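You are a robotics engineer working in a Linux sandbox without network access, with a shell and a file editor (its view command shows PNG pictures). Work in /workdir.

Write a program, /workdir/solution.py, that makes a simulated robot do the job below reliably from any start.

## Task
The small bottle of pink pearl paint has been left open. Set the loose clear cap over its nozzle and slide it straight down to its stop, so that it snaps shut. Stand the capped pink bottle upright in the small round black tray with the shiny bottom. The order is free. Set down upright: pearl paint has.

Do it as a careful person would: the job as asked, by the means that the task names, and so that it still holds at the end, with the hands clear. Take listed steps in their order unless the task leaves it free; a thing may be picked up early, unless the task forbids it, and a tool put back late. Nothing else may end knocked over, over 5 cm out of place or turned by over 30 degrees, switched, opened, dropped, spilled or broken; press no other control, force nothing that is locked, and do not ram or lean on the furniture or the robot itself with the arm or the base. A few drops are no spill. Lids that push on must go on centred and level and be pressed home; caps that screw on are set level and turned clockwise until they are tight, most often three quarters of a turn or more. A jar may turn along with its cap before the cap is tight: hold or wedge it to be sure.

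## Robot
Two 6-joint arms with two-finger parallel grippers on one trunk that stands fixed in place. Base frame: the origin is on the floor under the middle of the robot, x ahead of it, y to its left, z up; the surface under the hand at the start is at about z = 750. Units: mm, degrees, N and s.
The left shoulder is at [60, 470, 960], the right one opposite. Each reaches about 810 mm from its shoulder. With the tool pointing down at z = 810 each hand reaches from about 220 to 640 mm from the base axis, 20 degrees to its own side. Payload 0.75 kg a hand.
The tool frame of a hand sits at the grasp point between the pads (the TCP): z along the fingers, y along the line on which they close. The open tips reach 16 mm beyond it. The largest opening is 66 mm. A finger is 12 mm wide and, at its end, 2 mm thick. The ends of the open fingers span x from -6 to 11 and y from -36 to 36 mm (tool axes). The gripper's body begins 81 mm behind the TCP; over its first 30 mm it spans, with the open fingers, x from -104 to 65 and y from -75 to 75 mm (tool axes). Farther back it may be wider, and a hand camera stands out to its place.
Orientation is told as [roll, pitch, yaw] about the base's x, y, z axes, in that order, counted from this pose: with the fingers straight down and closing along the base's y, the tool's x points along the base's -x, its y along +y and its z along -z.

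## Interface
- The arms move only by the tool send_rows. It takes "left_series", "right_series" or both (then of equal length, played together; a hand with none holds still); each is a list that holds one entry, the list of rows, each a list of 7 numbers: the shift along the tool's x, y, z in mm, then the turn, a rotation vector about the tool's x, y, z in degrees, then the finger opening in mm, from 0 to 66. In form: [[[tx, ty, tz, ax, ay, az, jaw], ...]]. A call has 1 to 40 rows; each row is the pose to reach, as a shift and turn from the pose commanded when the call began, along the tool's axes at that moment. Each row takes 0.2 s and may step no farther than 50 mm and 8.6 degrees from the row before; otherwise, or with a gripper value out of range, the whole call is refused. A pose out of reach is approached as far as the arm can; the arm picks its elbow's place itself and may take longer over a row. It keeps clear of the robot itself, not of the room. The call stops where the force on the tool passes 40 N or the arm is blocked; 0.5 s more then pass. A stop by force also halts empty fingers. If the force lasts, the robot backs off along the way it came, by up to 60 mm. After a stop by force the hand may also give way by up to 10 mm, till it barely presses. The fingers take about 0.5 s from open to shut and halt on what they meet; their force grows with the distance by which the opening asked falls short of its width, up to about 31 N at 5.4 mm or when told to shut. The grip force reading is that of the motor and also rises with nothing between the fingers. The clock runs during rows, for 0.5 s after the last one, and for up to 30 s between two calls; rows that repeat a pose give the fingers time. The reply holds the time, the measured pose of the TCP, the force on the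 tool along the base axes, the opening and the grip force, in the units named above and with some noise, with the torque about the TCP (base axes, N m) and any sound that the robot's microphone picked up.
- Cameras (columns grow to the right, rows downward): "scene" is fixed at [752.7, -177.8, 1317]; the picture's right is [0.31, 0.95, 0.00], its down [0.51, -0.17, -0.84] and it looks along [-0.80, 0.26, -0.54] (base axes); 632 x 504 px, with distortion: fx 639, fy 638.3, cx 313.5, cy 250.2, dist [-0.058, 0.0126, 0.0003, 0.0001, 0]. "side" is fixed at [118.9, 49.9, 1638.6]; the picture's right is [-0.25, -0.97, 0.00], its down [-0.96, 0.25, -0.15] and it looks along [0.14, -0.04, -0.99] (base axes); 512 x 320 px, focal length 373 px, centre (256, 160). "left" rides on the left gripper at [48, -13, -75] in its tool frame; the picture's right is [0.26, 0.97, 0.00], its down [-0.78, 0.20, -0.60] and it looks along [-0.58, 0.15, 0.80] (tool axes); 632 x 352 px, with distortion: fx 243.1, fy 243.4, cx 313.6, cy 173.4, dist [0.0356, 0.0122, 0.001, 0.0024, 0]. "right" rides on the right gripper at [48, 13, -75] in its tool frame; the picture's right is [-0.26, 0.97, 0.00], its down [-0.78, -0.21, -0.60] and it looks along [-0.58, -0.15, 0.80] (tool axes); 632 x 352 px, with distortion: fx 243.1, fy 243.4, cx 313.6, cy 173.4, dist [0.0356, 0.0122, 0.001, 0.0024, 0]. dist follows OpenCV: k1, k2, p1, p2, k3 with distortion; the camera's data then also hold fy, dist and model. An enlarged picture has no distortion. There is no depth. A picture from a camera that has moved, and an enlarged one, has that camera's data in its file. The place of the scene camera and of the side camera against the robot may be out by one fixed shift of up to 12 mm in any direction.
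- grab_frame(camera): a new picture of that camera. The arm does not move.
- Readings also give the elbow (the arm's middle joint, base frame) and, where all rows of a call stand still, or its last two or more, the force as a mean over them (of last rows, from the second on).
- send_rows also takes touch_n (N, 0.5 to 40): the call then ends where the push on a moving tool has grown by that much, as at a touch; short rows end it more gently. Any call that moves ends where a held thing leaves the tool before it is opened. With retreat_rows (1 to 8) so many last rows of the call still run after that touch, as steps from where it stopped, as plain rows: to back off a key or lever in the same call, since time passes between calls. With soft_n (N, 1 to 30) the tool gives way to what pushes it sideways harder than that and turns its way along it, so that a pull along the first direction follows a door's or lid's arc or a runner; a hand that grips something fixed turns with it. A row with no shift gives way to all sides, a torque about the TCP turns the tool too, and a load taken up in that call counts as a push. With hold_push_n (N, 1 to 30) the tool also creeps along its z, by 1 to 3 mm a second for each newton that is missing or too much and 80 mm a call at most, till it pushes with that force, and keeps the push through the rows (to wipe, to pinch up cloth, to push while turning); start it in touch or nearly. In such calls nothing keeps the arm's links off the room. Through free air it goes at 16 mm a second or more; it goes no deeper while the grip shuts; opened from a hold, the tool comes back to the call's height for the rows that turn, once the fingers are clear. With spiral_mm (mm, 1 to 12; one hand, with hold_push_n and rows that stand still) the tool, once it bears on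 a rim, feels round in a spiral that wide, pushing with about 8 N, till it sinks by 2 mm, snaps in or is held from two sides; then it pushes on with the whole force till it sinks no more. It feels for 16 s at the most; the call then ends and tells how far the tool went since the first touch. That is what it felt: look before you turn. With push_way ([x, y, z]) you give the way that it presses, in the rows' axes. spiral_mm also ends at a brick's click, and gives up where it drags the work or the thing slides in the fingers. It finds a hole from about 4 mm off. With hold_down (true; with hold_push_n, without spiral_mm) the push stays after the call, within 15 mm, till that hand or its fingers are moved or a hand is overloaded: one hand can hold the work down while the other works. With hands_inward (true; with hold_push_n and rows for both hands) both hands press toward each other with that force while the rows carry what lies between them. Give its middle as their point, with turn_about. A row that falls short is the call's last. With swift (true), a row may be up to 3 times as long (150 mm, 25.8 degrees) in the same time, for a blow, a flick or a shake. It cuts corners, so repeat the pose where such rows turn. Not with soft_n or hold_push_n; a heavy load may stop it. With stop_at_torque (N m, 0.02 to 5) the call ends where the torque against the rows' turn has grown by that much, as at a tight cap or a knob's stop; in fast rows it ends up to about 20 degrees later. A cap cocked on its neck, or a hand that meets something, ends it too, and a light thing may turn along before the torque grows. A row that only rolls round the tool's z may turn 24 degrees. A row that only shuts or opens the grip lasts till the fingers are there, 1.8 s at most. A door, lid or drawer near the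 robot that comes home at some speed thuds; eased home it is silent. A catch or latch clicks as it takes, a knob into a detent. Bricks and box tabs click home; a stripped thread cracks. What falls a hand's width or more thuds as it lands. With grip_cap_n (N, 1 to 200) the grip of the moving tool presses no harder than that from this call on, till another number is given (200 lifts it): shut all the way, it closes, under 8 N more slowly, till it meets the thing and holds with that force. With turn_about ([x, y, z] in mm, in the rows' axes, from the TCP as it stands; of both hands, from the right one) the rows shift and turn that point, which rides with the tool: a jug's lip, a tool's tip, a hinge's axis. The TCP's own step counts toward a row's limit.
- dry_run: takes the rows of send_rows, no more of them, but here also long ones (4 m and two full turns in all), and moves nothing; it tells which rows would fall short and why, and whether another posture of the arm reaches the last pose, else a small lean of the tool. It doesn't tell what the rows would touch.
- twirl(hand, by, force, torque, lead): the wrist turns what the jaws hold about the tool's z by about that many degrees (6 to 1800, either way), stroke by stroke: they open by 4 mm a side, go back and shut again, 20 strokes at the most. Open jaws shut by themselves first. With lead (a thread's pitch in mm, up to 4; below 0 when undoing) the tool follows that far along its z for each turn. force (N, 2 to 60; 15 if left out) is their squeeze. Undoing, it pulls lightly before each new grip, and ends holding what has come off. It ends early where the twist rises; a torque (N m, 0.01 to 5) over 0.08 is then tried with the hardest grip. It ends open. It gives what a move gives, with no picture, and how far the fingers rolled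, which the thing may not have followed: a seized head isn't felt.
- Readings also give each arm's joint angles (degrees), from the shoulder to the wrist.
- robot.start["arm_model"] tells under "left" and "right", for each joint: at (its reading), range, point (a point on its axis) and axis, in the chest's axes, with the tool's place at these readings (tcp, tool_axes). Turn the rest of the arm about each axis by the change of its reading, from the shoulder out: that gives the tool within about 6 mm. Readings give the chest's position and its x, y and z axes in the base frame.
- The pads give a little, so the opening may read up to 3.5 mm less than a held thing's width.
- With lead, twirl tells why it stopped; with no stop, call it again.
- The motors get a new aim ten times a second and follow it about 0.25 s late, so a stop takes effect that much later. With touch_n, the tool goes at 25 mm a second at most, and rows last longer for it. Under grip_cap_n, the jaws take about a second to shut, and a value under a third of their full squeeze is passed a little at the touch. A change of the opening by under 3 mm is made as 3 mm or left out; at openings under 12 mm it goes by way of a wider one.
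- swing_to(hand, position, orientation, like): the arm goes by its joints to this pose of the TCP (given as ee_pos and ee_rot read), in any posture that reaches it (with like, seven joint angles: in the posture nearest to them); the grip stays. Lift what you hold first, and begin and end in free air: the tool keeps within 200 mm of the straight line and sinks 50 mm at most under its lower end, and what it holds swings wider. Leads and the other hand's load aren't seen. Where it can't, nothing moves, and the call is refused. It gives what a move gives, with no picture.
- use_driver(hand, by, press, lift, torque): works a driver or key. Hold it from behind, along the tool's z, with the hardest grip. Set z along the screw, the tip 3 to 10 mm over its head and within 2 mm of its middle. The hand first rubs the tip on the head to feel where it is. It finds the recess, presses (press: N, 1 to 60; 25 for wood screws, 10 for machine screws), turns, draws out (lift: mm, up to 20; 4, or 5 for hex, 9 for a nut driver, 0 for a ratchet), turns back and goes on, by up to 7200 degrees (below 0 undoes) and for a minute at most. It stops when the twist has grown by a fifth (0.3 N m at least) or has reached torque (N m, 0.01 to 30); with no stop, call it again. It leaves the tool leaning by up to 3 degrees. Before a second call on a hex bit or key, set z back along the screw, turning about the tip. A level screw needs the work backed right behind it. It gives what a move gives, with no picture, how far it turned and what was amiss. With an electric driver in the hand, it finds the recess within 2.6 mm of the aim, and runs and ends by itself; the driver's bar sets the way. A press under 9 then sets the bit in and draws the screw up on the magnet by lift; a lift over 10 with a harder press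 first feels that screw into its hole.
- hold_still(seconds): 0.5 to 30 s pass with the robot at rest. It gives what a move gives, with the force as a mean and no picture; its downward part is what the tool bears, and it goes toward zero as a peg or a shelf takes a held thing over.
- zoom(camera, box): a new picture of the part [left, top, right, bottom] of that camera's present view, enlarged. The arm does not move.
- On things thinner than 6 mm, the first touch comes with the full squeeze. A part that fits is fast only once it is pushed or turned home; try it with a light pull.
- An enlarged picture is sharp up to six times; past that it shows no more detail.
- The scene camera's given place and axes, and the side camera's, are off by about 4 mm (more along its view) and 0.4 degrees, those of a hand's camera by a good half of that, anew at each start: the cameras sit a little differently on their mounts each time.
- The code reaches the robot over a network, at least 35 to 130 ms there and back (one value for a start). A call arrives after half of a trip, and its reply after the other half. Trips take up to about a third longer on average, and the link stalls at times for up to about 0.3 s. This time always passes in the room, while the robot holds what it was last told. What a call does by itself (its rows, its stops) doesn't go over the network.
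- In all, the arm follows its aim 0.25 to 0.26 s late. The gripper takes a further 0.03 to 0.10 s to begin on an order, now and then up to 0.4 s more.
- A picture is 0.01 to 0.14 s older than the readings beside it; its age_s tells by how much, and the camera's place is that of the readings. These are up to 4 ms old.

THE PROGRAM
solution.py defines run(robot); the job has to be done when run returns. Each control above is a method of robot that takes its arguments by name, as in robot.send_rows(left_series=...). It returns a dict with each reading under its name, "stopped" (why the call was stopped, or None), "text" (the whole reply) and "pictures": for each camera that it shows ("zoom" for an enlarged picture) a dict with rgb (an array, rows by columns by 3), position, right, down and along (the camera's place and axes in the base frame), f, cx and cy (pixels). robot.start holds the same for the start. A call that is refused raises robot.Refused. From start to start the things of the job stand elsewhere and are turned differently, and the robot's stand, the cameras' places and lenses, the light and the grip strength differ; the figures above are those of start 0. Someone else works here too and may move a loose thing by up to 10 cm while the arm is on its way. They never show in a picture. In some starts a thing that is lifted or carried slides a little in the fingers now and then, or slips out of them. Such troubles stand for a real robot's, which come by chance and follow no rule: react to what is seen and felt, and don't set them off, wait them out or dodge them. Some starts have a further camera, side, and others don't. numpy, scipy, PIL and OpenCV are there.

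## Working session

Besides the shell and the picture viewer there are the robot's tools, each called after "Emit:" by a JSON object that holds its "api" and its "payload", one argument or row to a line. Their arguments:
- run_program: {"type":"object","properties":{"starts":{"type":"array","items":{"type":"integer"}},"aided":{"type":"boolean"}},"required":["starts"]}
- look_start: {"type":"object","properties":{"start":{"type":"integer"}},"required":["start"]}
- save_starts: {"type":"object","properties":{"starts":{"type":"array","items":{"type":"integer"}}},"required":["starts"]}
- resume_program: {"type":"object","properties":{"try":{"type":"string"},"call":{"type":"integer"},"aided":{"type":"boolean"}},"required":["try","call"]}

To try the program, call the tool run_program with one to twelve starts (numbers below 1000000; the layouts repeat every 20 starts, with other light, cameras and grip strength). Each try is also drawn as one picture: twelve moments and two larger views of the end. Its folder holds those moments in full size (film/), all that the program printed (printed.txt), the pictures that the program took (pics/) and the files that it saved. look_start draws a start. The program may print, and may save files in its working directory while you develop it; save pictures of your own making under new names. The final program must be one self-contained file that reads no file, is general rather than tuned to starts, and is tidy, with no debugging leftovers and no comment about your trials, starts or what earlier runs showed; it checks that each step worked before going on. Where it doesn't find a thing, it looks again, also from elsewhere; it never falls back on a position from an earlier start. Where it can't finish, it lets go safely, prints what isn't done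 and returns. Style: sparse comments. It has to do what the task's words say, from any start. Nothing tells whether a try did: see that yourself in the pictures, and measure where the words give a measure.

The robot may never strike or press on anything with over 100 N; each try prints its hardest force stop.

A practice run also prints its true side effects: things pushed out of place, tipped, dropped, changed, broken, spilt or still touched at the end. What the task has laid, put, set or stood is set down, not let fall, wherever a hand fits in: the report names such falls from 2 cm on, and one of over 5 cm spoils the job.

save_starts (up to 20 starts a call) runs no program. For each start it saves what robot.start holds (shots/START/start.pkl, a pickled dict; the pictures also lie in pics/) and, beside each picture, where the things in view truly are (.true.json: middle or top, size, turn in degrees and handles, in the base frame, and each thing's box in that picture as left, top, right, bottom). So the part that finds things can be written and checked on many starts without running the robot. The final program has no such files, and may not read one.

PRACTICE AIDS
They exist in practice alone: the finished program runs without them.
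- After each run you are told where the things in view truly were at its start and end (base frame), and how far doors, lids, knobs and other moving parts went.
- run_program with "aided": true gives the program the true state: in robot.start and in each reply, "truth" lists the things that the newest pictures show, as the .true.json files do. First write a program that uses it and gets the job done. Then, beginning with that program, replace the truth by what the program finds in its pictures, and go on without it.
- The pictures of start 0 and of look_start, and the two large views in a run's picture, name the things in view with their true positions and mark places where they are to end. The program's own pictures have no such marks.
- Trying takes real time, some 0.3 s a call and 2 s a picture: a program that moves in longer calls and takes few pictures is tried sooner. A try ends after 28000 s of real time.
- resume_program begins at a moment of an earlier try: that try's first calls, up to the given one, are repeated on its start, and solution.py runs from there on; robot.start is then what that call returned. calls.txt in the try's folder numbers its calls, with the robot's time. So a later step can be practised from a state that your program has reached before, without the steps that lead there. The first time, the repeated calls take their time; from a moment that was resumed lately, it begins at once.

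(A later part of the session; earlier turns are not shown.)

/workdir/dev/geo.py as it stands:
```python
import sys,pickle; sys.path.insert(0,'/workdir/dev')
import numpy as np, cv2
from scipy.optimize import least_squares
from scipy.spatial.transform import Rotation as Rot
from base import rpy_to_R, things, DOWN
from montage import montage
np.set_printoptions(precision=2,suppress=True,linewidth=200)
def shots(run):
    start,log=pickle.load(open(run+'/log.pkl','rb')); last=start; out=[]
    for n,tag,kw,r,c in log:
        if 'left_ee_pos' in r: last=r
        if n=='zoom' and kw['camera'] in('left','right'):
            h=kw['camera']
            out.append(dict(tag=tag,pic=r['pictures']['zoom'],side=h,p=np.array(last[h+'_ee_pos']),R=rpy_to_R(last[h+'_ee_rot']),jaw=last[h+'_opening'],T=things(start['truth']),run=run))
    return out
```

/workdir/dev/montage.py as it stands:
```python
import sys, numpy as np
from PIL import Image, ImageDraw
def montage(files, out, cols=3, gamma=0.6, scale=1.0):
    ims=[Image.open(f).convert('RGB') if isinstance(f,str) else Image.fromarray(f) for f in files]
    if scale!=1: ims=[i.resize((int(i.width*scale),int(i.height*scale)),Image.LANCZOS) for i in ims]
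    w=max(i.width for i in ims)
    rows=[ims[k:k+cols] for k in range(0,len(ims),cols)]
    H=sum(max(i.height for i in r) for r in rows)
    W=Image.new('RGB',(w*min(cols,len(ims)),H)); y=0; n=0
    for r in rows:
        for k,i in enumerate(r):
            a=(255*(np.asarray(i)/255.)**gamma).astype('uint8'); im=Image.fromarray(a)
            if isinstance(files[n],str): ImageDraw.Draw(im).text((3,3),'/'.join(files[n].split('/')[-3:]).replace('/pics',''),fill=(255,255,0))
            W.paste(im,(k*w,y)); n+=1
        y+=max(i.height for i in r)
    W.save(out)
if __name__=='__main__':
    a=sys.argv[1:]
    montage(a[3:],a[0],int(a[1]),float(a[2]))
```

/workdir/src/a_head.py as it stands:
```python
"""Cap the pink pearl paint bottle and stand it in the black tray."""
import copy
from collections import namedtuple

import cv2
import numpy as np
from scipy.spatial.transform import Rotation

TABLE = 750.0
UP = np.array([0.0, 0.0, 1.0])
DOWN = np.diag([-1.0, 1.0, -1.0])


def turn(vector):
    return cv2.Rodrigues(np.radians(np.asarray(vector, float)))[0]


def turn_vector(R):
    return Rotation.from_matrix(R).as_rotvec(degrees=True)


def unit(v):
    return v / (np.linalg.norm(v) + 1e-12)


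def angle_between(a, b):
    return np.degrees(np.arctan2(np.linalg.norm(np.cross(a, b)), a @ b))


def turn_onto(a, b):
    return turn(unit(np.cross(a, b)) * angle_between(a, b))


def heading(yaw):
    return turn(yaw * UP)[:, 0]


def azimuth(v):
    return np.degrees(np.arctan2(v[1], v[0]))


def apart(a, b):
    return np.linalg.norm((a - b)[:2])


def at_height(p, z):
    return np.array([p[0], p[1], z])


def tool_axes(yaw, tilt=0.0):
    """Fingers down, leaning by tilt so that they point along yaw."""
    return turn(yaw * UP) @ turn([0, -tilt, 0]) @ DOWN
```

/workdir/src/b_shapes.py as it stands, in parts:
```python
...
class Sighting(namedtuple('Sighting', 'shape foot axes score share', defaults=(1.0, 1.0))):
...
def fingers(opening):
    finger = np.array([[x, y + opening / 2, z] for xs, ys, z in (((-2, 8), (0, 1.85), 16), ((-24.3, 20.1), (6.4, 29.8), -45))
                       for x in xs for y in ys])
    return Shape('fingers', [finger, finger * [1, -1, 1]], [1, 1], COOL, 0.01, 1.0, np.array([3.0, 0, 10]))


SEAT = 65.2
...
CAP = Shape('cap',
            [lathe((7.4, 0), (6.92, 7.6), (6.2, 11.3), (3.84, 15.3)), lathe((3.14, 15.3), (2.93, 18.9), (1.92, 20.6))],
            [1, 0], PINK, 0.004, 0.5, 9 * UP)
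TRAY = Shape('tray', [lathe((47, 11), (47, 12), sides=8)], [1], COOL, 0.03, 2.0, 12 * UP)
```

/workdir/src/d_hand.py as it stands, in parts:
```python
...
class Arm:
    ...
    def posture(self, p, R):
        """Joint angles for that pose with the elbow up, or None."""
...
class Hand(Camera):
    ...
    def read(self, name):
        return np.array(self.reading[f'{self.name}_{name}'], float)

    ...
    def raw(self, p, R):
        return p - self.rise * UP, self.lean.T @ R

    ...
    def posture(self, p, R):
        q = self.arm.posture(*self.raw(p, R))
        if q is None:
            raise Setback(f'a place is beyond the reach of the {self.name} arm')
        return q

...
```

```bash
cd /workdir && for s in 65 67 69 70; do echo "== $s"; tail -n 14 runs/018_start$s/log.txt | cut -c1-420; done
```

```text
== 65
 101.8 71   fit 23 pink bottle identify 0.66 1.00 foot [311.9 -64.5 754.9] axis [ 3.2  2.8 57.1]
 101.8 71   fit 24 pink bottle identify 0.21 1.00 foot [323.3 -16.4 763.4] axis [  6.  -56.9  -2.4]
 105.2 73 go l [315.4 -50.  884.6] err [-0.4  1.3 -3.4] F [ 11.  -19.9  -1.8] jaw 36.0  
 106.6 74 go l [315.3 -49.7 874.6] err [-0.5  1.6 -2.6] F [0.  2.  4.2] jaw 36.0  
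 108.0 75 go l [315.6 -50.7 875.9] err [-0.2  0.6 -1.3] F [-10.5  21.4  -1.9] jaw 36.0  
 108.0 76   fit 25 pink bottle track 0.68 1.00 foot [319.6 -58.3 750.6] axis [ 0.  -0.1 57.3]
 110.0 77 go l [320.2 -60.4 838.6] err [ 0.5 -2.   2.7] F [ 1.8 -5.2  5.4] jaw 36.0  
 111.4 78 go l [320.4 -56.9 833.1] err [ 0.7  1.5 -2.8] F [ 2.1 -2.6  3.6] jaw 36.0  
 112.9 79 go l [319.8 -57.5 834.9] err [ 0.1  0.9 -1. ] F [ 1.  -2.2 -4.6] jaw 36.0  
 114.3 80 go l [319.9 -57.9 835.7] err [ 0.2  0.5 -0.2] F [-0.1  1.4 -5.9] jaw 36.0  
 114.3 81   fit 26 pink bottle track 0.57 1.00 foot [319.8 -58.9 750.1] axis [-0.   0.  57.3]
 118.2 83 go l [319.2 -58.3 860.3] err [-0.5  0.7 -2.4] F [-5.8  9.9 -2. ] jaw 0.0  stopped in row 5 (left hand): the held thing left the tool; the commanded pose is now the measured one
 118.2 83 !! deliver Setback the left arm was stopped: stopped in row 5 (left hand): the held thing left the tool; the commanded pose is now the measured one
 118.2 83 TEXT 118.2 t: 118.2 | left_ee_pos: [319.2, -58.3, 865.1] | left_ee_rot: [-4.3, -11.0, -62.9] | left_wrist_force: [-5.8, 9.9, -2.0] | left_ft_torque: [-0.45, -0.08, 0.06] | left_opening: 0.0 | left_finger_force: 25.2 | left_joint angles: [62.4, 46.1, 0.0, 56.4, 4.8, 66.7, -2.5] | left_elbow: [178.9, 242.1, 1124.8] | right_ee_pos: [299.6, -380.5, 993.2] | right_ee_rot: [0.5, 0.5, 15.1] | right_wrist_force: [-
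== 67
 113.5 81 >> deliver cap [ 332. -153.  826.] bottle [ 332. -153.  791.] tray [402.  21. 756.]
 113.5 81 >> pick cap [ 332. -153.  826.] bottle [ 332. -153.  791.] tray [402.  21. 756.]
 115.8 82 go r [ 327.  -156.4  889.6] err [0.8 1.  1.6] F [12.  12.2 -3.2] jaw 34.2  
 115.8 83   fit 29 pink bottle identify 0.67 1.00 foot [ 331.  -149.8  750.7] axis [-0.1 -0.1 57.3]
 115.8 83   fit 30 pink bottle identify 0.25 0.92 foot [ 304.7 -184.5  750.7] axis [36.8 43.8  2.5]
 119.0 85 go r [ 326.5 -156.7  887.6] err [ 0.5 -1.  -0.4] F [-1.5 -1.5  4.9] jaw 34.2  
 120.5 86 go r [ 327.1 -155.9  876.6] err [ 1.1 -0.2 -0.6] F [ 0.7 -0.3  4.3] jaw 34.2  
 120.5 87   fit 31 pink bottle track 0.68 1.00 foot [ 330.7 -150.2  749.7] axis [ 0.1  0.1 57.3]
 122.5 88 go r [ 331.6 -150.6  835.4] err [ 0.8 -0.5 -0.4] F [ 0.6 -1.   5.4] jaw 34.2  
 124.0 89 go r [ 331.3 -150.3  835.4] err [ 0.5 -0.2 -0.4] F [ 8.1  9.8 -5.7] jaw 34.2  
 124.0 90   fit 32 pink bottle track 0.55 1.00 foot [ 331.1 -150.3  749.9] axis [-0.   0.  57.3]
 128.1 92 go r [ 331.6 -149.7  861.6] err [0.6 0.3 0. ] F [-3.8 -4.5 -1.5] jaw 0.0  stopped in row 5 (right hand): the held thing left the tool; the commanded pose is now the measured one
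 128.1 92 !! deliver Setback the right arm was stopped: stopped in row 5 (right hand): the held thing left the tool; the commanded pose is now the measured one
 128.1 92 TEXT 128.1 t: 128.1 | left_ee_pos: [298.8, 380.1, 996.5] | left_ee_rot: [0.0, 0.6, -14.9] | left_wrist_force: [1.4, -1.1, 0.4] | left_ft_torque: [-0.01, -0.03, 0.01] | left_opening: 65.9 | left_finger_force: 0.1 | left_joint angles: [20.5, -17.8, 0.0, 120.8, 0.0, 77.6, 5.6] | left_elbow: [27.2, 481.9, 1264.0] | right_ee_pos: [331.6, -149.7, 863.2] | right_ee_rot: [0.0, -11.2, 49.4] | right_wrist_force: [-3.
== 69
 105.6 74 go l [351.3 -35.  875.4] err [-0.2  1.  -1.8] F [ 2.3 -5.9  6.6] jaw 36.1  
 107.0 75 go l [350.7 -35.4 873.6] err [-0.8  0.6 -3.6] F [ 15.4 -25.9  -1.3] jaw 36.1  
 108.3 76 go l [352.  -35.4 875.7] err [ 0.5  0.6 -1.5] F [-2.4  4.2 -7.8] jaw 36.1  
 108.3 77   fit 22 pink bottle track 0.67 1.00 foot [355.6 -41.8 750.5] axis [ 0.1 -0.1 57.3]
 110.2 78 go l [355.8 -41.2 834.7] err [-0.   0.8 -1.1] F [-13.7  22.1   1.9] jaw 36.1  
 111.6 79 go l [355.5 -41.5 833.2] err [-0.3  0.5 -2.6] F [ 15.8 -25.9  -3.8] jaw 36.1  
 113.0 80 go l [355.3 -41.8 835.1] err [-0.5  0.2 -0.7] F [-4.2  5.5 -7.8] jaw 36.1  
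 114.4 81 go l [356.1 -42.7 835.8] err [ 0.3 -0.7 -0. ] F [  8.8 -13.9  -3.1] jaw 36.1  
 114.4 82   fit 23 pink bottle track 0.59 1.00 foot [356.2 -42.  749.4] axis [-0.  -0.  57.3]
 117.7 84 go l [355.7 -41.4 857.6] err [-0.5  1.2 -4.1] F [-1.1  2.4 -9.2] jaw 10.4  
 117.7 85   fit 24 pink bottle weigh_up 0.51 0.94 foot [355.2 -40.3 771.7] axis [-0.4 -0.8 57.3]
 121.3 86 go l [392.   67.2 862.4] err [ -6.5 -21.9   0.5] F [ 0.6 -1.1  0.7] jaw 0.0  stopped in row 12 (left hand): the held thing left the tool; the commanded pose is now the measured one
 121.3 86 !! deliver Setback the left arm was stopped: stopped in row 12 (left hand): the held thing left the tool; the commanded pose is now the measured one
 121.3 86 TEXT 121.3 t: 121.3 | left_ee_pos: [392.0, 67.2, 865.9] | left_ee_rot: [-3.2, -11.9, -49.8] | left_wrist_force: [0.6, -1.1, 0.7] | left_ft_torque: [0.21, 0.06, -0.06] | left_opening: 0.0 | left_finger_force: 25.9 | left_joint angles: [49.2, 31.6, 0.0, 82.7, 4.0, 54.0, -2.9] | left_elbow: [195.9, 312.8, 1184.1] | right_ee_pos: [299.1, -379.9, 992.6] | right_ee_rot: [-2.4, 1.1, 15.1] | right_wrist_force: [0.7
== 70
 103.6 73 go r [372.5  -4.2 960. ] err [-0.2  0.3  0. ] F [-0.5  0.7 -8.5] jaw 36.2  
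 112.3 75 go l [372.1   4.8 887.1] err [ 0.6  0.5 -0.9] F [-11.7  18.1  -0.6] jaw 65.9  
 112.3 76   fit 20 pink bottle identify 0.71 1.00 foot [375.7   4.8 749.1] axis [ 0.3 -1.6 57.3]
 112.3 76   fit 21 pink bottle identify 0.21 0.98 foot [387.1  51.3 753.3] axis [ -7.3 -56.8   1.7]
 115.7 78 go l [372.6   7.5 886.9] err [ 0.2  0.4 -1.1] F [-12.6  19.   -1.7] jaw 35.9  
 117.1 79 go l [372.4   7.8 876.6] err [ 0.   0.7 -0.6] F [-0.2 -0.4  4.5] jaw 35.9  
 117.1 80   fit 22 pink bottle track 0.70 1.00 foot [376.7   1.2 749.7] axis [ 0.1 -0.2 57.3]
 119.1 81 go l [376.6   1.1 836.4] err [-0.3  0.2  0.5] F [-10.9  15.9   1.9] jaw 35.9  
 119.1 82   fit 23 pink bottle track 0.61 1.00 foot [376.7   0.8 750. ] axis [ 0.   0.  57.3]
 122.5 84 go l [376.7   1.4 858. ] err [-1.3  2.  -4.6] F [ 1.2 -1.3 -8.9] jaw 11.6  
 122.5 85   fit 24 pink bottle weigh_up 0.56 0.97 foot [376.   2. 771.] axis [ 0.1 -0.2 57.3]
 124.8 86 go l [375.1  52.4 856.6] err [  -0.8 -148.6   -6.4] F [ 2.2 -1.9  0.8] jaw 0.0  stopped in row 6 (left hand): the held thing left the tool; the commanded pose is now the measured one
 124.8 86 !! deliver Setback the left arm was stopped: stopped in row 6 (left hand): the held thing left the tool; the commanded pose is now the measured one
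 124.8 86 TEXT 124.8 t: 124.8 | left_ee_pos: [375.1, 52.4, 855.5] | left_ee_rot: [0.9, -8.0, -52.0] | left_wrist_force: [2.2, -1.9, 0.8] | left_ft_torque: [0.27, 0.04, 0.01] | left_opening: 0.0 | left_finger_force: 26.3 | left_joint angles: [53.4, 34.8, 0.0, 78.7, -1.2, 58.6, 1.9] | left_elbow: [190.9, 293.0, 1172.0] | right_ee_pos: [299.9, -380.8, 991.8] | right_ee_rot: [-3.7, -1.6, 15.2] | right_wrist_force: [0.4, 
```

```bash
cd /workdir && for s in 60 61 62 63 64 66 71; do echo "== $s"; grep -E "weigh_up|>> (set_down|let_go|deliver|slide)" runs/018_start$s/log.txt | cut -c1-150; done; echo; tail -n 22 runs/018_start68/log.txt | cut -c1-200
```

```text
== 60
  46.2 33   fit 14 cap weigh_up 0.89 0.89 foot [321.4 -65.6 871. ] axis [ 0.7 -0.3 57.3]
  50.3 37 >> slide_on cap [239. -12. 871.] bottle [239. -11. 791.] tray [258.  97. 756.]
  50.3 38   fit 19 cap weigh_up 0.88 0.88 foot [238.9  -6.6 859.9] axis [-0.2  0.1 57.3]
  79.2 60 >> set_down cap [239. -11. 834.] bottle [239. -11. 799.] tray [258.  97. 756.]
  89.2 67 >> let_go cap [239. -11. 826.] bottle [239. -11. 791.] tray [258.  97. 756.]
  95.6 71 >> deliver cap [239. -11. 826.] bottle [239. -11. 791.] tray [258.  97. 756.]
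 120.0 86   fit 26 pink bottle weigh_up 0.54 0.85 foot [238.7 -15.4 775.2] axis [ 0.7 -0.1 57.3]
 124.9 91   fit 29 pink bottle weigh_up 0.54 0.86 foot [259.2  91.7 778.2] axis [-0.   0.3 57.3]
 124.9 91 >> set_down cap [260.  96. 854.] bottle [260.  95. 820.] tray [258.  97. 756.]
 139.2 101 >> let_go cap [259.  97. 827.] bottle [259.  96. 793.] tray [258.  97. 756.]
== 61
  55.0 40   fit 14 cap weigh_up 0.90 0.88 foot [423.1 -73.  864.9] axis [ 1.4  0.4 57.3]
  60.0 44 >> slide_on cap [312.  52. 871.] bottle [315.  58. 791.] tray [411. 186. 756.]
  60.0 45   fit 19 cap weigh_up 0.92 0.87 foot [313.8  49.2 859.8] axis [-0.6 -0.6 57.3]
  91.8 69 >> set_down cap [314.  59. 832.] bottle [313.  59. 797.] tray [411. 186. 756.]
 103.3 77 >> let_go cap [315.  60. 826.] bottle [315.  59. 791.] tray [411. 186. 756.]
 109.7 81 >> deliver cap [315.  60. 826.] bottle [315.  60. 791.] tray [411. 186. 756.]
 136.0 98   fit 26 pink bottle weigh_up 0.54 0.88 foot [315.4  64.7 775.7] axis [-0.2 -0.3 57.3]
 141.6 103   fit 29 pink bottle weigh_up 0.60 0.92 foot [411.4 185.8 775.9] axis [-2.   0.8 57.3]
 141.6 103 >> set_down cap [411. 183. 852.] bottle [411. 184. 817.] tray [411. 186. 756.]
 153.0 111 >> let_go cap [414. 183. 828.] bottle [413. 184. 793.] tray [411. 186. 756.]
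== 62
  56.9 44   fit 24 cap weigh_up 0.90 0.89 foot [ 316.2 -112.5  868.3] axis [ 1.5  0.4 57.3]
  60.7 48 >> slide_on cap [298. -46. 871.] bottle [305. -38. 791.] tray [286. 198. 756.]
  60.7 49   fit 29 cap weigh_up 0.90 0.90 foot [296.1 -39.6 859.5] axis [ 0.1  0.2 57.3]
  83.2 66 >> set_down cap [304. -37. 835.] bottle [305. -37. 800.] tray [286. 198. 756.]
  95.1 74 >> let_go cap [305. -37. 826.] bottle [305. -37. 791.] tray [286. 198. 756.]
 101.7 78 >> deliver cap [305. -36. 826.] bottle [305. -36. 791.] tray [286. 198. 756.]
 124.9 92   fit 36 pink bottle weigh_up 0.52 0.94 foot [302.3 -37.1 771.8] axis [ 0.4 -0.3 57.3]
 132.7 97   fit 39 pink bottle weigh_up 0.53 0.95 foot [284.8 195.7 777.4] axis [-0.2  0.4 57.3]
 132.7 97 >> set_down cap [287. 198. 854.] bottle [287. 197. 820.] tray [286. 198. 756.]
 148.9 108 >> let_go cap [288. 197. 827.] bottle [288. 197. 793.] tray [286. 198. 756.]
== 63
  48.4 35   fit 14 cap weigh_up 0.90 0.88 foot [ 421.2 -116.3  869.7] axis [-0.1  0.3 57.3]
  50.1 37 >> slide_on cap [ 384. -141.  874.] bottle [ 385. -145.  791.] tray [415. -29. 756.]
  50.1 38   fit 17 cap weigh_up 0.91 0.88 foot [ 383.2 -137.4  862.1] axis [-0.1 -0.2 57.3]
  79.9 61 >> set_down cap [ 385. -144.  835.] bottle [ 386. -144.  801.] tray [415. -29. 756.]
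  91.2 69 >> let_go cap [ 385. -144.  826.] bottle [ 385. -144.  791.] tray [415. -29. 756.]
  97.5 73 >> deliver cap [ 386. -144.  826.] bottle [ 386. -144.  791.] tray [415. -29. 756.]
 116.6 90   fit 25 pink bottle weigh_up 0.48 0.96 foot [ 384.  -141.6  774.9] axis [-0.6  0.7 57.3]
 119.9 93   fit 27 pink bottle weigh_up 0.49 0.95 foot [412.6 -25.6 774.3] axis [ 0.1  0.3 57.3]
 119.9 93 >> set_down cap [414. -29. 851.] bottle [414. -29. 816.] tray [415. -29. 756.]
 128.5 99 >> let_go cap [415. -28. 827.] bottle [415. -29. 793.] tray [415. -29. 756.]
== 64
  46.0 34   fit 14 cap weigh_up 0.91 0.87 foot [ 321.8 -120.   869.1] axis [ 0.4 -0.1 57.3]
  49.7 36 >> slide_on cap [237.  43. 869.] bottle [237.  45. 791.] tray [263. 162. 756.]
  49.7 37   fit 17 cap weigh_up 0.92 0.88 foot [238.8  43.4 858. ] axis [-0.5 -0.2 57.3]
  78.1 59 >> set_down cap [236.  43. 829.] bottle [236.  43. 794.] tray [263. 162. 756.]
  90.6 68 >> let_go cap [238.  45. 826.] bottle [238.  45. 791.] tray [263. 162. 756.]
  97.7 72 >> deliver cap [238.  45. 826.] bottle [238.  45. 791.] tray [263. 162. 756.]
 122.8 88   fit 24 pink bottle weigh_up 0.51 0.91 foot [247.6  27.1 783.2] axis [-13.1  30.   47. ]
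 127.4 93   fit 27 pink bottle weigh_up 0.53 0.82 foot [244.1 179.5 783.9] axis [ 18.6 -26.5  47.2]
 127.4 93 >> set_down cap [271. 144. 846.] bottle [260. 160. 818.] tray [263. 162. 756.]
 140.1 101 >> let_go cap [259. 154. 827.] bottle [259. 154. 793.] tray [263. 162. 756.]
== 66
  43.8 33   fit 14 cap weigh_up 0.77 0.93 foot [ 370.2 -175.7  859.4] axis [ 1.   0.9 57.3]
  46.8 35 >> slide_on cap [ 380. -131.  881.] bottle [ 379. -130.  791.] tray [385.  12. 756.]
  46.8 36   fit 17 cap weigh_up 0.89 0.66 foot [ 383.9 -133.2  869.5] axis [-5.4 -3.7 56.9]
  75.8 59 >> set_down cap [ 379. -130.  832.] bottle [ 379. -131.  798.] tray [385.  12. 756.]
  84.0 65 >> let_go cap [ 379. -130.  826.] bottle [ 379. -130.  791.] tray [385.  12. 756.]
  90.5 69 >> deliver cap [ 380. -130.  826.] bottle [ 380. -130.  791.] tray [385.  12. 756.]
 107.5 83   fit 24 pink bottle weigh_up 0.51 0.93 foot [ 380.8 -133.8  775.1] axis [ 0.7 -0.4 57.3]
 111.2 86   fit 26 pink bottle weigh_up 0.50 0.92 foot [387.8   2.7 774.4] axis [ 0.1 -0.  57.3]
 111.2 86 >> set_down cap [385.   7. 851.] bottle [384.   7. 816.] tray [385.  12. 756.]
 125.0 96 >> let_go cap [385.  13. 827.] bottle [385.  13. 793.] tray [385.  12. 756.]
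== 71
  45.5 35   fit 16 cap weigh_up 0.92 0.87 foot [ 420.7 -169.1  867.8] axis [-0.6  0.5 57.3]
  48.6 37 >> slide_on cap [ 406. -115.  871.] bottle [ 407. -114.  791.] tray [325.  58. 756.]
  48.6 38   fit 19 cap weigh_up 0.91 0.88 foot [ 408.5 -114.8  858.8] axis [ 0.9  0.2 57.3]
  92.1 73 >> set_down cap [ 405. -115.  832.] bottle [ 405. -115.  797.] tray [325.  58. 756.]
 100.4 79 >> let_go cap [ 407. -113.  826.] bottle [ 407. -113.  791.] tray [325.  58. 756.]
 106.6 83 >> deliver cap [ 408. -113.  826.] bottle [ 408. -113.  791.] tray [325.  58. 756.]
 119.7 95   fit 28 pink bottle weigh_up 0.51 0.93 foot [ 409.5 -114.3  774.2] axis [-0.6  0.4 57.3]
 125.9 103   fit 33 pink bottle weigh_up 0.52 0.94 foot [326.2  56.7 774.2] axis [-0.   0.1 57.3]
 125.9 103 >> set_down cap [324.  58. 851.] bottle [324.  58. 816.] tray [325.  58. 756.]
 137.0 111 >> let_go cap [326.  59. 827.] bottle [326.  59. 793.] tray [325.  58. 756.]

  57.5 43   fit 16 cap weigh_up 0.58 0.85 foot [ 316.9 -118.5  861.4] axis [26.5 10.4 49.7]
  65.1 44 go r [ 285.2 -118.3  885.3] err [ 0.8  0.6 -0.1] F [-10.2 -15.8  -1.2] jaw 10.4  
  65.1 45   fit 17 pink bottle identify 0.90 0.57 foot [ 271.1 -128.7  748. ] axis [-0.  -0.2 57.3]
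  65.1 45   fit 18 pink bottle identify 0.30 0.87 foot [ 312.4 -135.1  775.3] axis [-56.4   9.   -4.7]
  65.1 45 >> slide_on cap [ 284. -123.  876.] bottle [ 274. -131.  791.] tray [322.  66. 756.]
  65.1 46   fit 19 cap weigh_up 0.94 0.94 foot [ 269.  -127.2  865.9] axis [ 1.9  2.7 57.2]
  66.9 47 go r [ 286.2 -120.3  874. ] err [-0.5  0.5  0.7] F [12.7 18.4 -2.9] jaw 10.4  
  68.2 48 go r [ 286.8 -120.7  858. ] err [0.1 0.1 0.5] F [2.4 4.4 5.3] jaw 10.4  
  68.2 49   fit 20 pink bottle track 0.91 0.33 foot [ 272.3 -128.9  751.1] axis [-1.1  0.7 57.3]
  69.7 50 go r [ 287.6 -120.3  860.5] err [-0.3  0.8 -0.1] F [-1.2  0.6 -9. ] jaw 10.4  
  71.1 51 go r [ 288.  -120.8  860.7] err [0.1 0.3 0.1] F [ 3.3  5.4 -2.1] jaw 10.4  
  71.1 52   fit 21 pink bottle track 0.91 0.39 foot [ 271.6 -127.9  750.9] axis [-0.3 -0.5 57.3]
  72.5 53 go r [ 287.4 -120.   860.7] err [0.2 0.  0.3] F [-5.9 -8.2  3.1] jaw 10.4  
  73.8 54 go r [ 286.7 -120.3  859.9] err [-0.5 -0.3 -0.5] F [-10.  -15.3  -0.5] jaw 10.4  
  75.2 55 go r [ 287.3 -120.1  860.6] err [ 0.1 -0.1  0.2] F [ 1.4  1.1 -5.3] jaw 10.4  
  75.2 56   fit 22 pink bottle track 0.91 0.34 foot [ 272.9 -128.6  751.1] axis [-1.6  0.2 57.3]
  76.7 57 go r [ 287.8 -120.   860.7] err [-0.7  0.7  0.1] F [10.7 16.1 -2.9] jaw 10.4  
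  78.0 58 go r [ 289.1 -121.1  860.7] err [ 0.6 -0.4  0.1] F [-4.5 -4.3  0.3] jaw 10.4  
  79.4 59 go r [ 288.9 -120.7  860.8] err [ 0.4 -0.   0.2] F [ -7.6 -11.9   0.5] jaw 10.4  
  79.4 60   fit 23 pink bottle track 0.44 0.58 foot [ 276.7 -135.1  748.3] axis [-7.1  9.2 56.1]
  79.4 60 !! slide_on Setback the bottle is lost from sight
  79.4 60 !! cap_bottle Setback the bottle is lost from sight
```

```bash
cd /workdir && python3 dev/montage.py pics/m.png 3 1.0 runs/018_start64/fit023.jpg runs/018_start64/fit024.jpg runs/018_start64/fit027.jpg runs/018_start68/fit015.jpg runs/018_start68/fit016.jpg runs/018_start68/fit019.jpg runs/018_start68/fit023.jpg runs/018_start66/fit014.jpg runs/018_start66/fit017.jpg && grep -B12 -A3 "fit 16" runs/018_start68/log.txt | cut -c1-160; grep -B8 -A6 "fit 14" runs/018_start66/log.txt | cut -c1-160
```

```text
  42.1 30 go r [ 325.2 -116.6  887.5] err [ 0.7  0.1 -0.5] F [-12.4 -13.9  -1.3] jaw 36.0  
  44.5 31 go r [ 324.5 -116.5  813.3] err [0.  0.2 1.3] F [3.7 3.7 5.4] jaw 36.0  
  44.5 32   fit 13 cap track 0.80 1.00 foot [ 318.7 -119.2  749.4] axis [-0.6  0.1 57.3]
  46.3 33 go r [ 317.3 -118.8  771. ] err [-0.8  0.3  0.4] F [4.3 4.1 5.5] jaw 36.0  
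  47.7 34 go r [ 317.7 -118.7  770.2] err [-0.4  0.4 -0.4] F [-12.2 -13.7   2.6] jaw 36.0  
  47.7 35   fit 14 cap track 0.79 1.00 foot [ 318.9 -119.8  750.1] axis [-0.3  0.  57.3]
  49.2 36 go r [ 320.4 -120.1  771.5] err [ 1.5 -0.4  0.8] F [10.8 12.7 -7.8] jaw 36.0  
  50.6 37 go r [ 319.6 -120.5  770.2] err [ 0.7 -0.8 -0.5] F [0.9 1.4 5. ] jaw 36.0  
  51.9 38 go r [ 319.4 -119.7  771.9] err [0.5 0.  1.2] F [-5.4 -8.1 -4.4] jaw 36.0  
  53.3 39 go r [ 318.8 -119.8  770.8] err [-0.1 -0.1  0.1] F [0.3 0.6 4.8] jaw 36.0  
  53.3 40   fit 15 cap track 0.81 1.00 foot [ 319.1 -119.8  750.2] axis [-0.5  0.1 57.3]
  57.5 42 go r [ 318.7 -120.4  888.8] err [ 0.1 -0.4  0.8] F [-2.7 -1.6 -9.6] jaw 10.4  
  57.5 43   fit 16 cap weigh_up 0.58 0.85 foot [ 316.9 -118.5  861.4] axis [26.5 10.4 49.7]
  65.1 44 go r [ 285.2 -118.3  885.3] err [ 0.8  0.6 -0.1] F [-10.2 -15.8  -1.2] jaw 10.4  
  65.1 45   fit 17 pink bottle identify 0.90 0.57 foot [ 271.1 -128.7  748. ] axis [-0.  -0.2 57.3]
  65.1 45   fit 18 pink bottle identify 0.30 0.87 foot [ 312.4 -135.1  775.3] axis [-56.4   9.   -4.7]
  31.9 24   fit 10 cap identify 0.80 1.00 foot [ 369.6 -171.8  749. ] axis [ 0.2 -1.  57.3]
  31.9 24   fit 11 cap identify 0.55 1.00 foot [ 369.3 -165.8  752.3] axis [  4.3 -57.1  -0.2]
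  35.2 26 go r [ 370.2 -182.1  892.9] err [ 0.3 -0.6  4.9] F [14.3 10.5 -1.2] jaw 36.0  
  37.7 27 go r [ 370.2 -180.8  813.7] err [0.3 0.7 1.7] F [3.1 2.4 5.2] jaw 36.0  
  37.7 28   fit 12 cap track 0.84 1.00 foot [ 370.4 -173.3  750.1] axis [ 0.5  0.1 57.3]
  39.5 29 go r [ 370.2 -173.5  770.8] err [-0.7 -0.2  0.1] F [ -9.1 -10.1   4.3] jaw 36.0  
  39.5 30   fit 13 cap track 0.87 1.00 foot [ 370.8 -173.   750.3] axis [ 0.2  0.3 57.3]
  43.8 32 go r [ 371.  -174.1  890.3] err [ 0.3 -1.   2.3] F [-1.9 -1.4 -9.4] jaw 10.6  
  43.8 33   fit 14 cap weigh_up 0.77 0.93 foot [ 370.2 -175.7  859.4] axis [ 1.   0.9 57.3]
  46.8 34 go r [ 382.1 -134.1  891.3] err [ 1.1  0.7 -0.8] F [-10.1 -12.6  -1.4] jaw 10.6  
  46.8 35   fit 15 pink bottle identify 0.76 1.00 foot [ 382.1 -135.3  750.8] axis [-0.4  0.7 57.3]
  46.8 35   fit 16 pink bottle identify 0.32 0.92 foot [ 354.5 -170.3  747.6] axis [39.  41.8  3.5]
  46.8 35 >> slide_on cap [ 380. -131.  881.] bottle [ 379. -130.  791.] tray [385.  12. 756.]
  46.8 36   fit 17 cap weigh_up 0.89 0.66 foot [ 383.9 -133.2  869.5] axis [-5.4 -3.7 56.9]
  48.5 37 go r [ 380.2 -133.1  878.2] err [-0.9 -0.1 -0.3] F [-12.3 -13.1  -1.4] jaw 10.6  
```

View /workdir/pics/m.png

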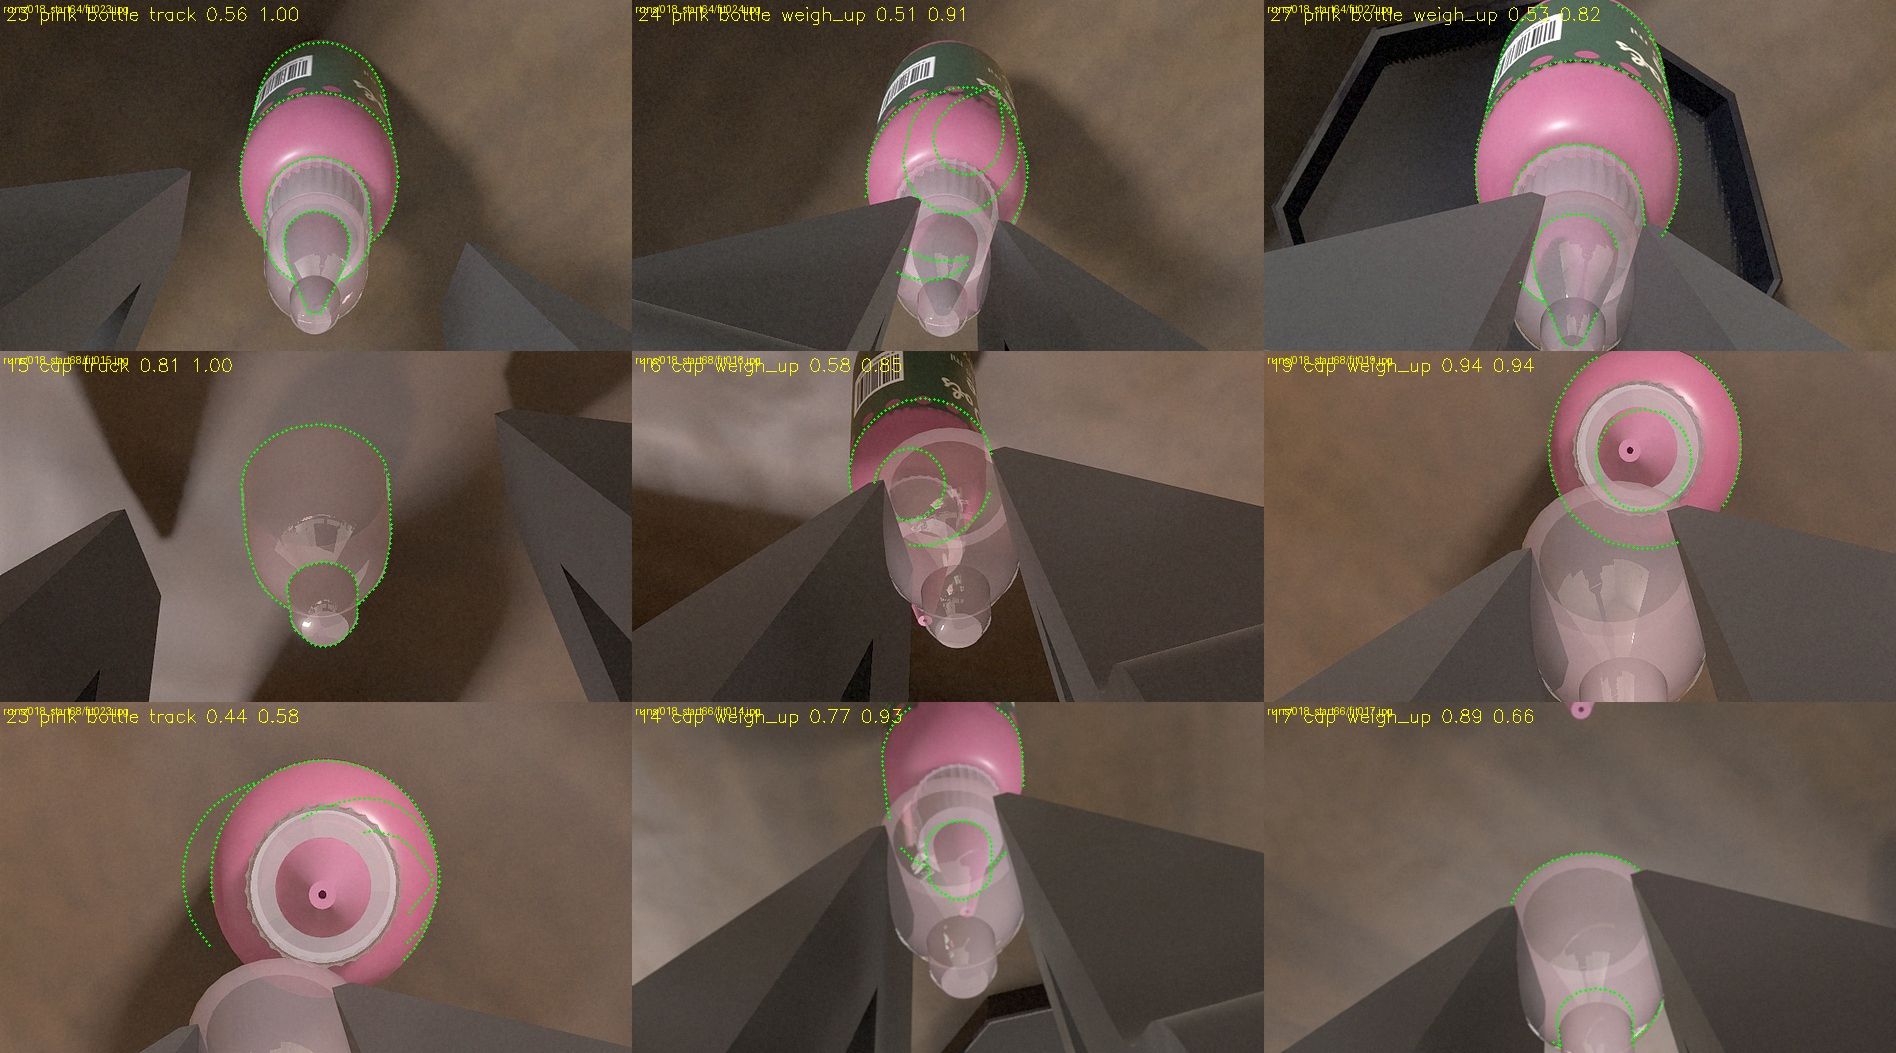

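```bash
cd /workdir && for s in 60 61 62 63 64 65 66 67 69 70 71; do echo "== $s: $(awk '/>> slide_on/{f=1} />> set_down/{f=0} f && / load /' runs/018_start$s/log.txt | sed -E 's/.*go [rl] \[([^]]*)\].*F \[([^]]*)\].*load ([0-9.]+).*/\1 | \2 | \3/' | awk -F'|' '{split($1,a," "); split($2,b," "); printf "%s@%s(%s) ", a[3]-800, $3+0, b[3]}')"; done; grep -n ">> deliver" runs/018_start{65,67,69,70}/log.txt | cut -c1-80; sed -n 60,84p runs/018_start65/calls.txt | cut -c1-120
```

```text
== 60: 35.1@0(2.9) 35.1@0(-1.8) 34.1@3(2.1) 34.2@3(6.7) 33.1@6(12.4) 32.9@6(12.3) 33@9(18.8) 33@13.5(15.6) 33@14(16.2) 33.9@0(-1.7) 40.7@0(-9.5) 
== 61: 36.6@0(4.3) 35.2@0(7.2) 35.3@0(4.3) 35.2@3(6.7) 35@6(6.8) 34.2@9(14.) 34.2@9(18.) 34.1@13.5(15.) 34.1@14(19.) 34.7@0(-1.1) 40.3@0(-8.5) 
== 62: 39.6@0(1.2) 39.4@0(2.6) 37.6@3(2.6) 37.4@3(6.2) 37.1@6(6.5) 36.5@9(7.) 36.2@9(9.) 36.4@13.5(12.) 36.3@14(14.4) 36.8@0(-1.) 45.1@0(-9.7) 
== 63: 36.6@0(5.9) 34.6@0(3.1) 34.4@0(6.4) 34@3(13.3) 34@6(10.4) 33.9@9(15.3) 32.9@13.5(21.3) 32.9@13.5(17.5) 32.9@14(17.2) 33.3@0(-0.2) 42.5@0(-8.9) 
== 64: 35.5@0(3.3) 35.1@0(1.8) 34.9@3(5.1) 34.8@6(7.8) 34@9(15.2) 34@9(15.4) 34@13.5(18.) 34@14(15.2) 34@0(-1.9) 37@0(-9.4) 
== 65: 41.7@0(7.9) 41.5@3(11.2) 40.5@6(15.7) 40.2@6(13.4) 40.2@9(19.8) 40.1@13.5(16.1) 40.1@14(22.3) 40.8@0(-0.9) 48.2@0(-11.1) 
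== 66: 40.8@0(5.) 36.8@3(3.8) 36.5@0(6.4) 36.2@3(7.1) 35.9@6(12.6) 35.5@9(15.) 34.7@13.5(20.4) 34.7@13.5(19.) 34.7@14(19.1) 34.7@0(-0.9) 41.4@0(-8.6) 
== 67: 39.7@0(0.5) 39.1@0(5.8) 39.3@0(3.) 38.6@3(11.9) 38.6@3(13.6) 37.6@6(15.3) 37.6@6(10.) 37.6@9(14.) 37.4@13.5(19.7) 37.4@14(19.4) 37.7@0(-3.2) 47.4@0(-10.4) 
== 69: 36.7@0(1.5) 36.6@0(4.8) 36.4@3(9.9) 35.3@6(15.4) 35.3@6(12.2) 35.3@9(14.2) 35.3@13.5(22.1) 35.3@14(18.7) 35.4@0(-3.1) 40.4@0(-8.5) 
== 70: 38.8@0(4.3) 36.9@3(6.) 36.9@3(5.2) 36.9@6(5.4) 36.8@9(11.) 35.4@13.5(14.1) 35.4@13.5(18.) 35.5@14(16.5) 35.4@0(1.4) 41.7@0(-8.6) 
== 71: 39.7@0(2.6) 36.7@3(3.4) 36.3@0(3.4) 36.2@3(4.6) 35.7@6(12.) 35.9@6(11.5) 35.7@9(13.9) 34.8@13.5(14.6) 34.8@13.5(19.4) 34.8@14(18.4) 34.9@0(-1.2) 40.7@0(-9.8) 
runs/018_start65/log.txt:63:  90.1 67 >> deliver cap [322. -56. 826.] bottle [32
runs/018_start67/log.txt:82: 113.5 81 >> deliver cap [ 332. -153.  826.] bottle 
runs/018_start69/log.txt:64:  89.0 67 >> deliver cap [359. -38. 826.] bottle [35
runs/018_start70/log.txt:67: 100.9 72 >> deliver cap [375.  -4. 826.] bottle [37
60 79.3 s send_rows
61 80.8 s send_rows
62 82.2 s send_rows
63 83.6 s send_rows
64 85.0 s send_rows
65 86.5 s send_rows
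66 88.1 s send_rows
67 90.1 s send_rows
68 92.9 s send_rows
69 94.5 s swing_to
70 101.8 s send_rows
71 101.9 s zoom
72 103.7 s send_rows
73 105.2 s send_rows
74 106.6 s send_rows
75 108.0 s send_rows
76 108.2 s zoom
77 110.0 s send_rows
78 111.4 s send_rows
79 112.9 s send_rows
80 114.3 s send_rows
81 114.4 s zoom
82 116.1 s send_rows
83 118.2 s send_rows
```

```bash
cd /workdir && cp -r src src_v1 && cat > src/e_plan.py <<'EOF'

# ---------------------------------------------------------------- planning

CRUISE = TABLE + 138
PINCH = np.array([2.0, 0.0, 11.0])
GRIP = {'cap': (8.5, 36.0), 'pink bottle': (27.0, 48.0)}  # height of the grip on the thing, opening on the way in


def standing(shape, foot):
    return Sighting(shape, foot, np.eye(3))


def cap_on(bottle):
    return Sighting(CAP, bottle.foot + SEAT * bottle.axis, bottle.axes)


def gripper_points(opening):
    """Points on the fingers, on the gripper's body and on the camera's line of sight."""
    share = np.linspace(0, 1, 7)[:, None, None]
    jaws = [part[:4] + share * (part[4:] - part[:4]) for part in fingers(opening).parts]
    body = [[x, y, z] for x in np.linspace(-104, 65, 9) for y in np.linspace(-75, 75, 8) for z in (-81, -111)]
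    camera = [[x, y, z] for x, z in ((65, -62), (48, -75)) for y in (-35, 0, 35)]
    sight = PINCH + share[1:, 0] * [46, 0, -86]
    return np.vstack([*jaws[0], *jaws[1], body, camera, sight])


def bulk(seen):
    """Balls (x, y, z, radius) that fill a thing."""
    if seen.shape is TRAY:
        balls = [[*(43 * heading(a) + 7 * UP), 5] for a in range(0, 360, 10)]
    elif seen.shape is CAP:
        balls = [[0, 0, 9, 10]]
    else:
        balls = [[0, 0, z, r] for z, r in ((12, 14), (27, 14), (42, 14), (58, 9), (70, 9), (80, 8))]
    balls = np.array(balls, float)
    return np.c_[seen.foot + balls[:, :3] @ seen.axes.T, balls[:, 3]]


def clearance(points, others):
    if not others:
        return 100.0
    balls = np.vstack([bulk(seen) for seen in others])
    return (np.linalg.norm(points[:, None] - balls[:, :3], axis=2) - balls[:, 3]).min()


def grip_place(seen, R):
    """Where the tool has to be, with those axes, to pinch the thing while the tips stay off what it rests on."""
    p = seen.foot + GRIP[seen.shape.name][0] * seen.axis - R @ PINCH
    tips = p + np.array([[-2, 0, 16], [8, 0, 16]]) @ R.T
    floor = np.vstack(seen.clouds + [seen.foot])[:, 2].min() + (3.5 if seen.upright else 2.5)
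    return p + R[:, 2] / R[2, 2] * max(0.0, floor - tips[:, 2].min())


def way_in(p, R):
    """The places passed on the way down to p: at cruising height with p in view, and a little short of p."""
    far = p - R[:, 2] * max(42.0, (p[2] - CRUISE) / R[2, 2] if tilt_of(R) > 0 else 0.0)
    return at_height(far, max(CRUISE, far[2])), p - 42 * R[:, 2]


def strain(hand, seen, R, others):
    """How awkward it is to hold the thing with those axes; infinite if it cannot be done."""
    p = grip_place(seen, R)
    far, near = way_in(p, R)
    slack = min(hand.arm.slack(*hand.raw(place, R)) for place in (far, near, p))
    points = gripper_points(GRIP[seen.shape.name][1]) @ R.T
    body = (p + points)[points @ R[:, 2] < -50]
    headroom = (body[:, 2] - np.where(body[:, 0] < PLATE_EDGE, PLATE_TOP, TABLE)).min() - 6
    if slack < 12 or headroom < 4:
        return np.inf
    room = min(clearance(place + points, others) for place in (far, (far + near) / 2, near, (near + p) / 2, p))
    postures = [hand.arm.posture(*hand.raw(place, R)) for place in (p, far)] if room > 3 else [None]
    if any(q is None or abs(q[5]) > 160 for q in postures):
        return np.inf
    q = postures[0]
    return ((max(0, 50 - slack) / 10) ** 2 + (max(0, 30 - min(room, headroom)) / 5) ** 2
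            + abs(q[5]) / 90 + abs(q[3]) / 45 + (tilt_of(R) / 17) ** 2)


def best_stance(hand, seen, tilt, others):
    """(strain, axes) of the easiest way to hold a standing thing with that tilt."""
    outward = azimuth(seen.foot - hand.arm.shoulder)
    options = [tool_axes(outward + swing, tilt) for swing in range(-150, 151, 15)]
    return min(((strain(hand, seen, R, others), R) for R in options), key=lambda option: option[0])


def best_carry(hands, start, end, start_others, end_others):
    """(hand, axes at the start, axes at the end) for taking a thing from one place to another, or None."""
    plans = []
    for hand in hands:
        if start.upright:
            grips = [best_stance(hand, start, tilt, start_others) for tilt in (0, 10, 20, 28, 35)]
        else:
            axes = [tool_axes(azimuth(start.axis) + flip, tilt) for flip in (0, 180) for tilt in range(-48, 49, 6)]
            grips = [(strain(hand, start, R, start_others), R) for R in axes]
        for first, R0 in grips:
            R1 = R0 if start.upright else turn_onto(start.axis, end.axis) @ R0
            if first == np.inf:
                continue
            if not end.upright:
                R1 = turn((azimuth(end.axis) - azimuth(start.axis)) * UP) @ R0
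                plans.append((first + strain(hand, end, R1, end_others), hand, R0, R1))
            elif abs(tilt_of(R1)) < 75 and R1[2, 2] < 0:
                # A cap rights itself when it is put down with a lean.
                tilt = tilt_of(R1) - np.sign(tilt_of(R1)) * (18 if start.shape is CAP and not start.upright else 0)
                last, R1 = best_stance(hand, end, tilt, end_others)
                plans.append((first + last, hand, R0, R1))
    best = min(plans, key=lambda plan: plan[0], default=[np.inf])
    return best[1:] if best[0] < np.inf else None
EOF
python3 - <<'EOF'
import re
p='/workdir/src/a_head.py'
s=open(p).read()
s=s.replace("TABLE = 750.0\n","TABLE = 750.0\nPLATE_EDGE, PLATE_TOP = 200.0, 790.0  # the plate that the arms stand on\n")
s=s.replace('''    return turn(yaw * UP) @ turn([0, -tilt, 0]) @ DOWN
''','''    return turn(yaw * UP) @ turn([0, -tilt, 0]) @ DOWN


def tilt_of(R):
    return np.degrees(np.arctan2(-R[2, 0], -R[2, 2]))
''')
open(p,'w').write(s)
EOF
cat dev/learn.py | head -30; ls shots/0
```

```text
from geo import *
import json,glob,os
from PIL import Image
for f in ('a_head','b_shapes','c_vision'): exec(open(f'/workdir/src/{f}.py').read())
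def finger_parts(v,jaw):
    x0,x1,zt,th,xb0,xb1,yo,gap,yi=v
    out=[]
    for s in(-1,1):
        y=jaw/2+gap
        out.append(np.array([[x0,y,zt],[x1,y,zt],[x0,y+th,zt],[x1,y+th,zt],[xb0,y+yi,-45],[xb1,y+yi,-45],[xb0,y+yo,-45],[xb1,y+yo,-45]])*[1,s,1])
    return out
def draw(view,s,cover=(),gam=0.7):
    im=(255*(view.rgb/255.)**gam).astype('uint8').copy()
    if s is None: return im
    b,n,sg=outline(view,s.shape,s.foot,s.axes,list(view.fingers)+list(cover))
    for u in view.project(s.foot+b@s.axes.T): im[int(round(u[1])),int(round(u[0]))]=(0,255,0); im[int(round(u[1])),int(round(u[0]))+1]=(0,255,0)
    cv2.putText(im,'%.2f'%s.score,(5,20),0,0.6,(255,255,0),1)
    return im
def bundle(items,make,v0,sig,doubt,extra=None,iters=6,reach=(4,3,3,2,2,2),shared=None):
    """items: dicts with view, foot, axes, cover, arg. make(v,arg)->Shape"""
    v=np.array(v0,float); sig=np.array(sig,float); n=len(v)
    for it in range(iters):
        H=np.zeros((n+6*len(items),)*2); g=np.zeros(len(H)); H[:n,:n]=np.diag(sig**-2.); g[:n]=-(v-v0)/sig**2; res=[]
        for k,I in enumerate(items):
            view=I['view']; sh=make(v,I.get('arg')); o,A=I['foot'],I['axes']
            body,nor,sg=outline(view,sh,o,A,I['cover'])
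            P=o+body@A.T; uv=view.project(P)
            off,cl=edge_offsets(view,sh,uv,nor,sg,reach[it])
            d=(P-view.place)@view.axes.T
            pull=np.c_[nor,-(nor*d[:,:2]).sum(1)/d[:,2]]@view.axes*view.f/d[:,2:]
pics
start.pkl
```

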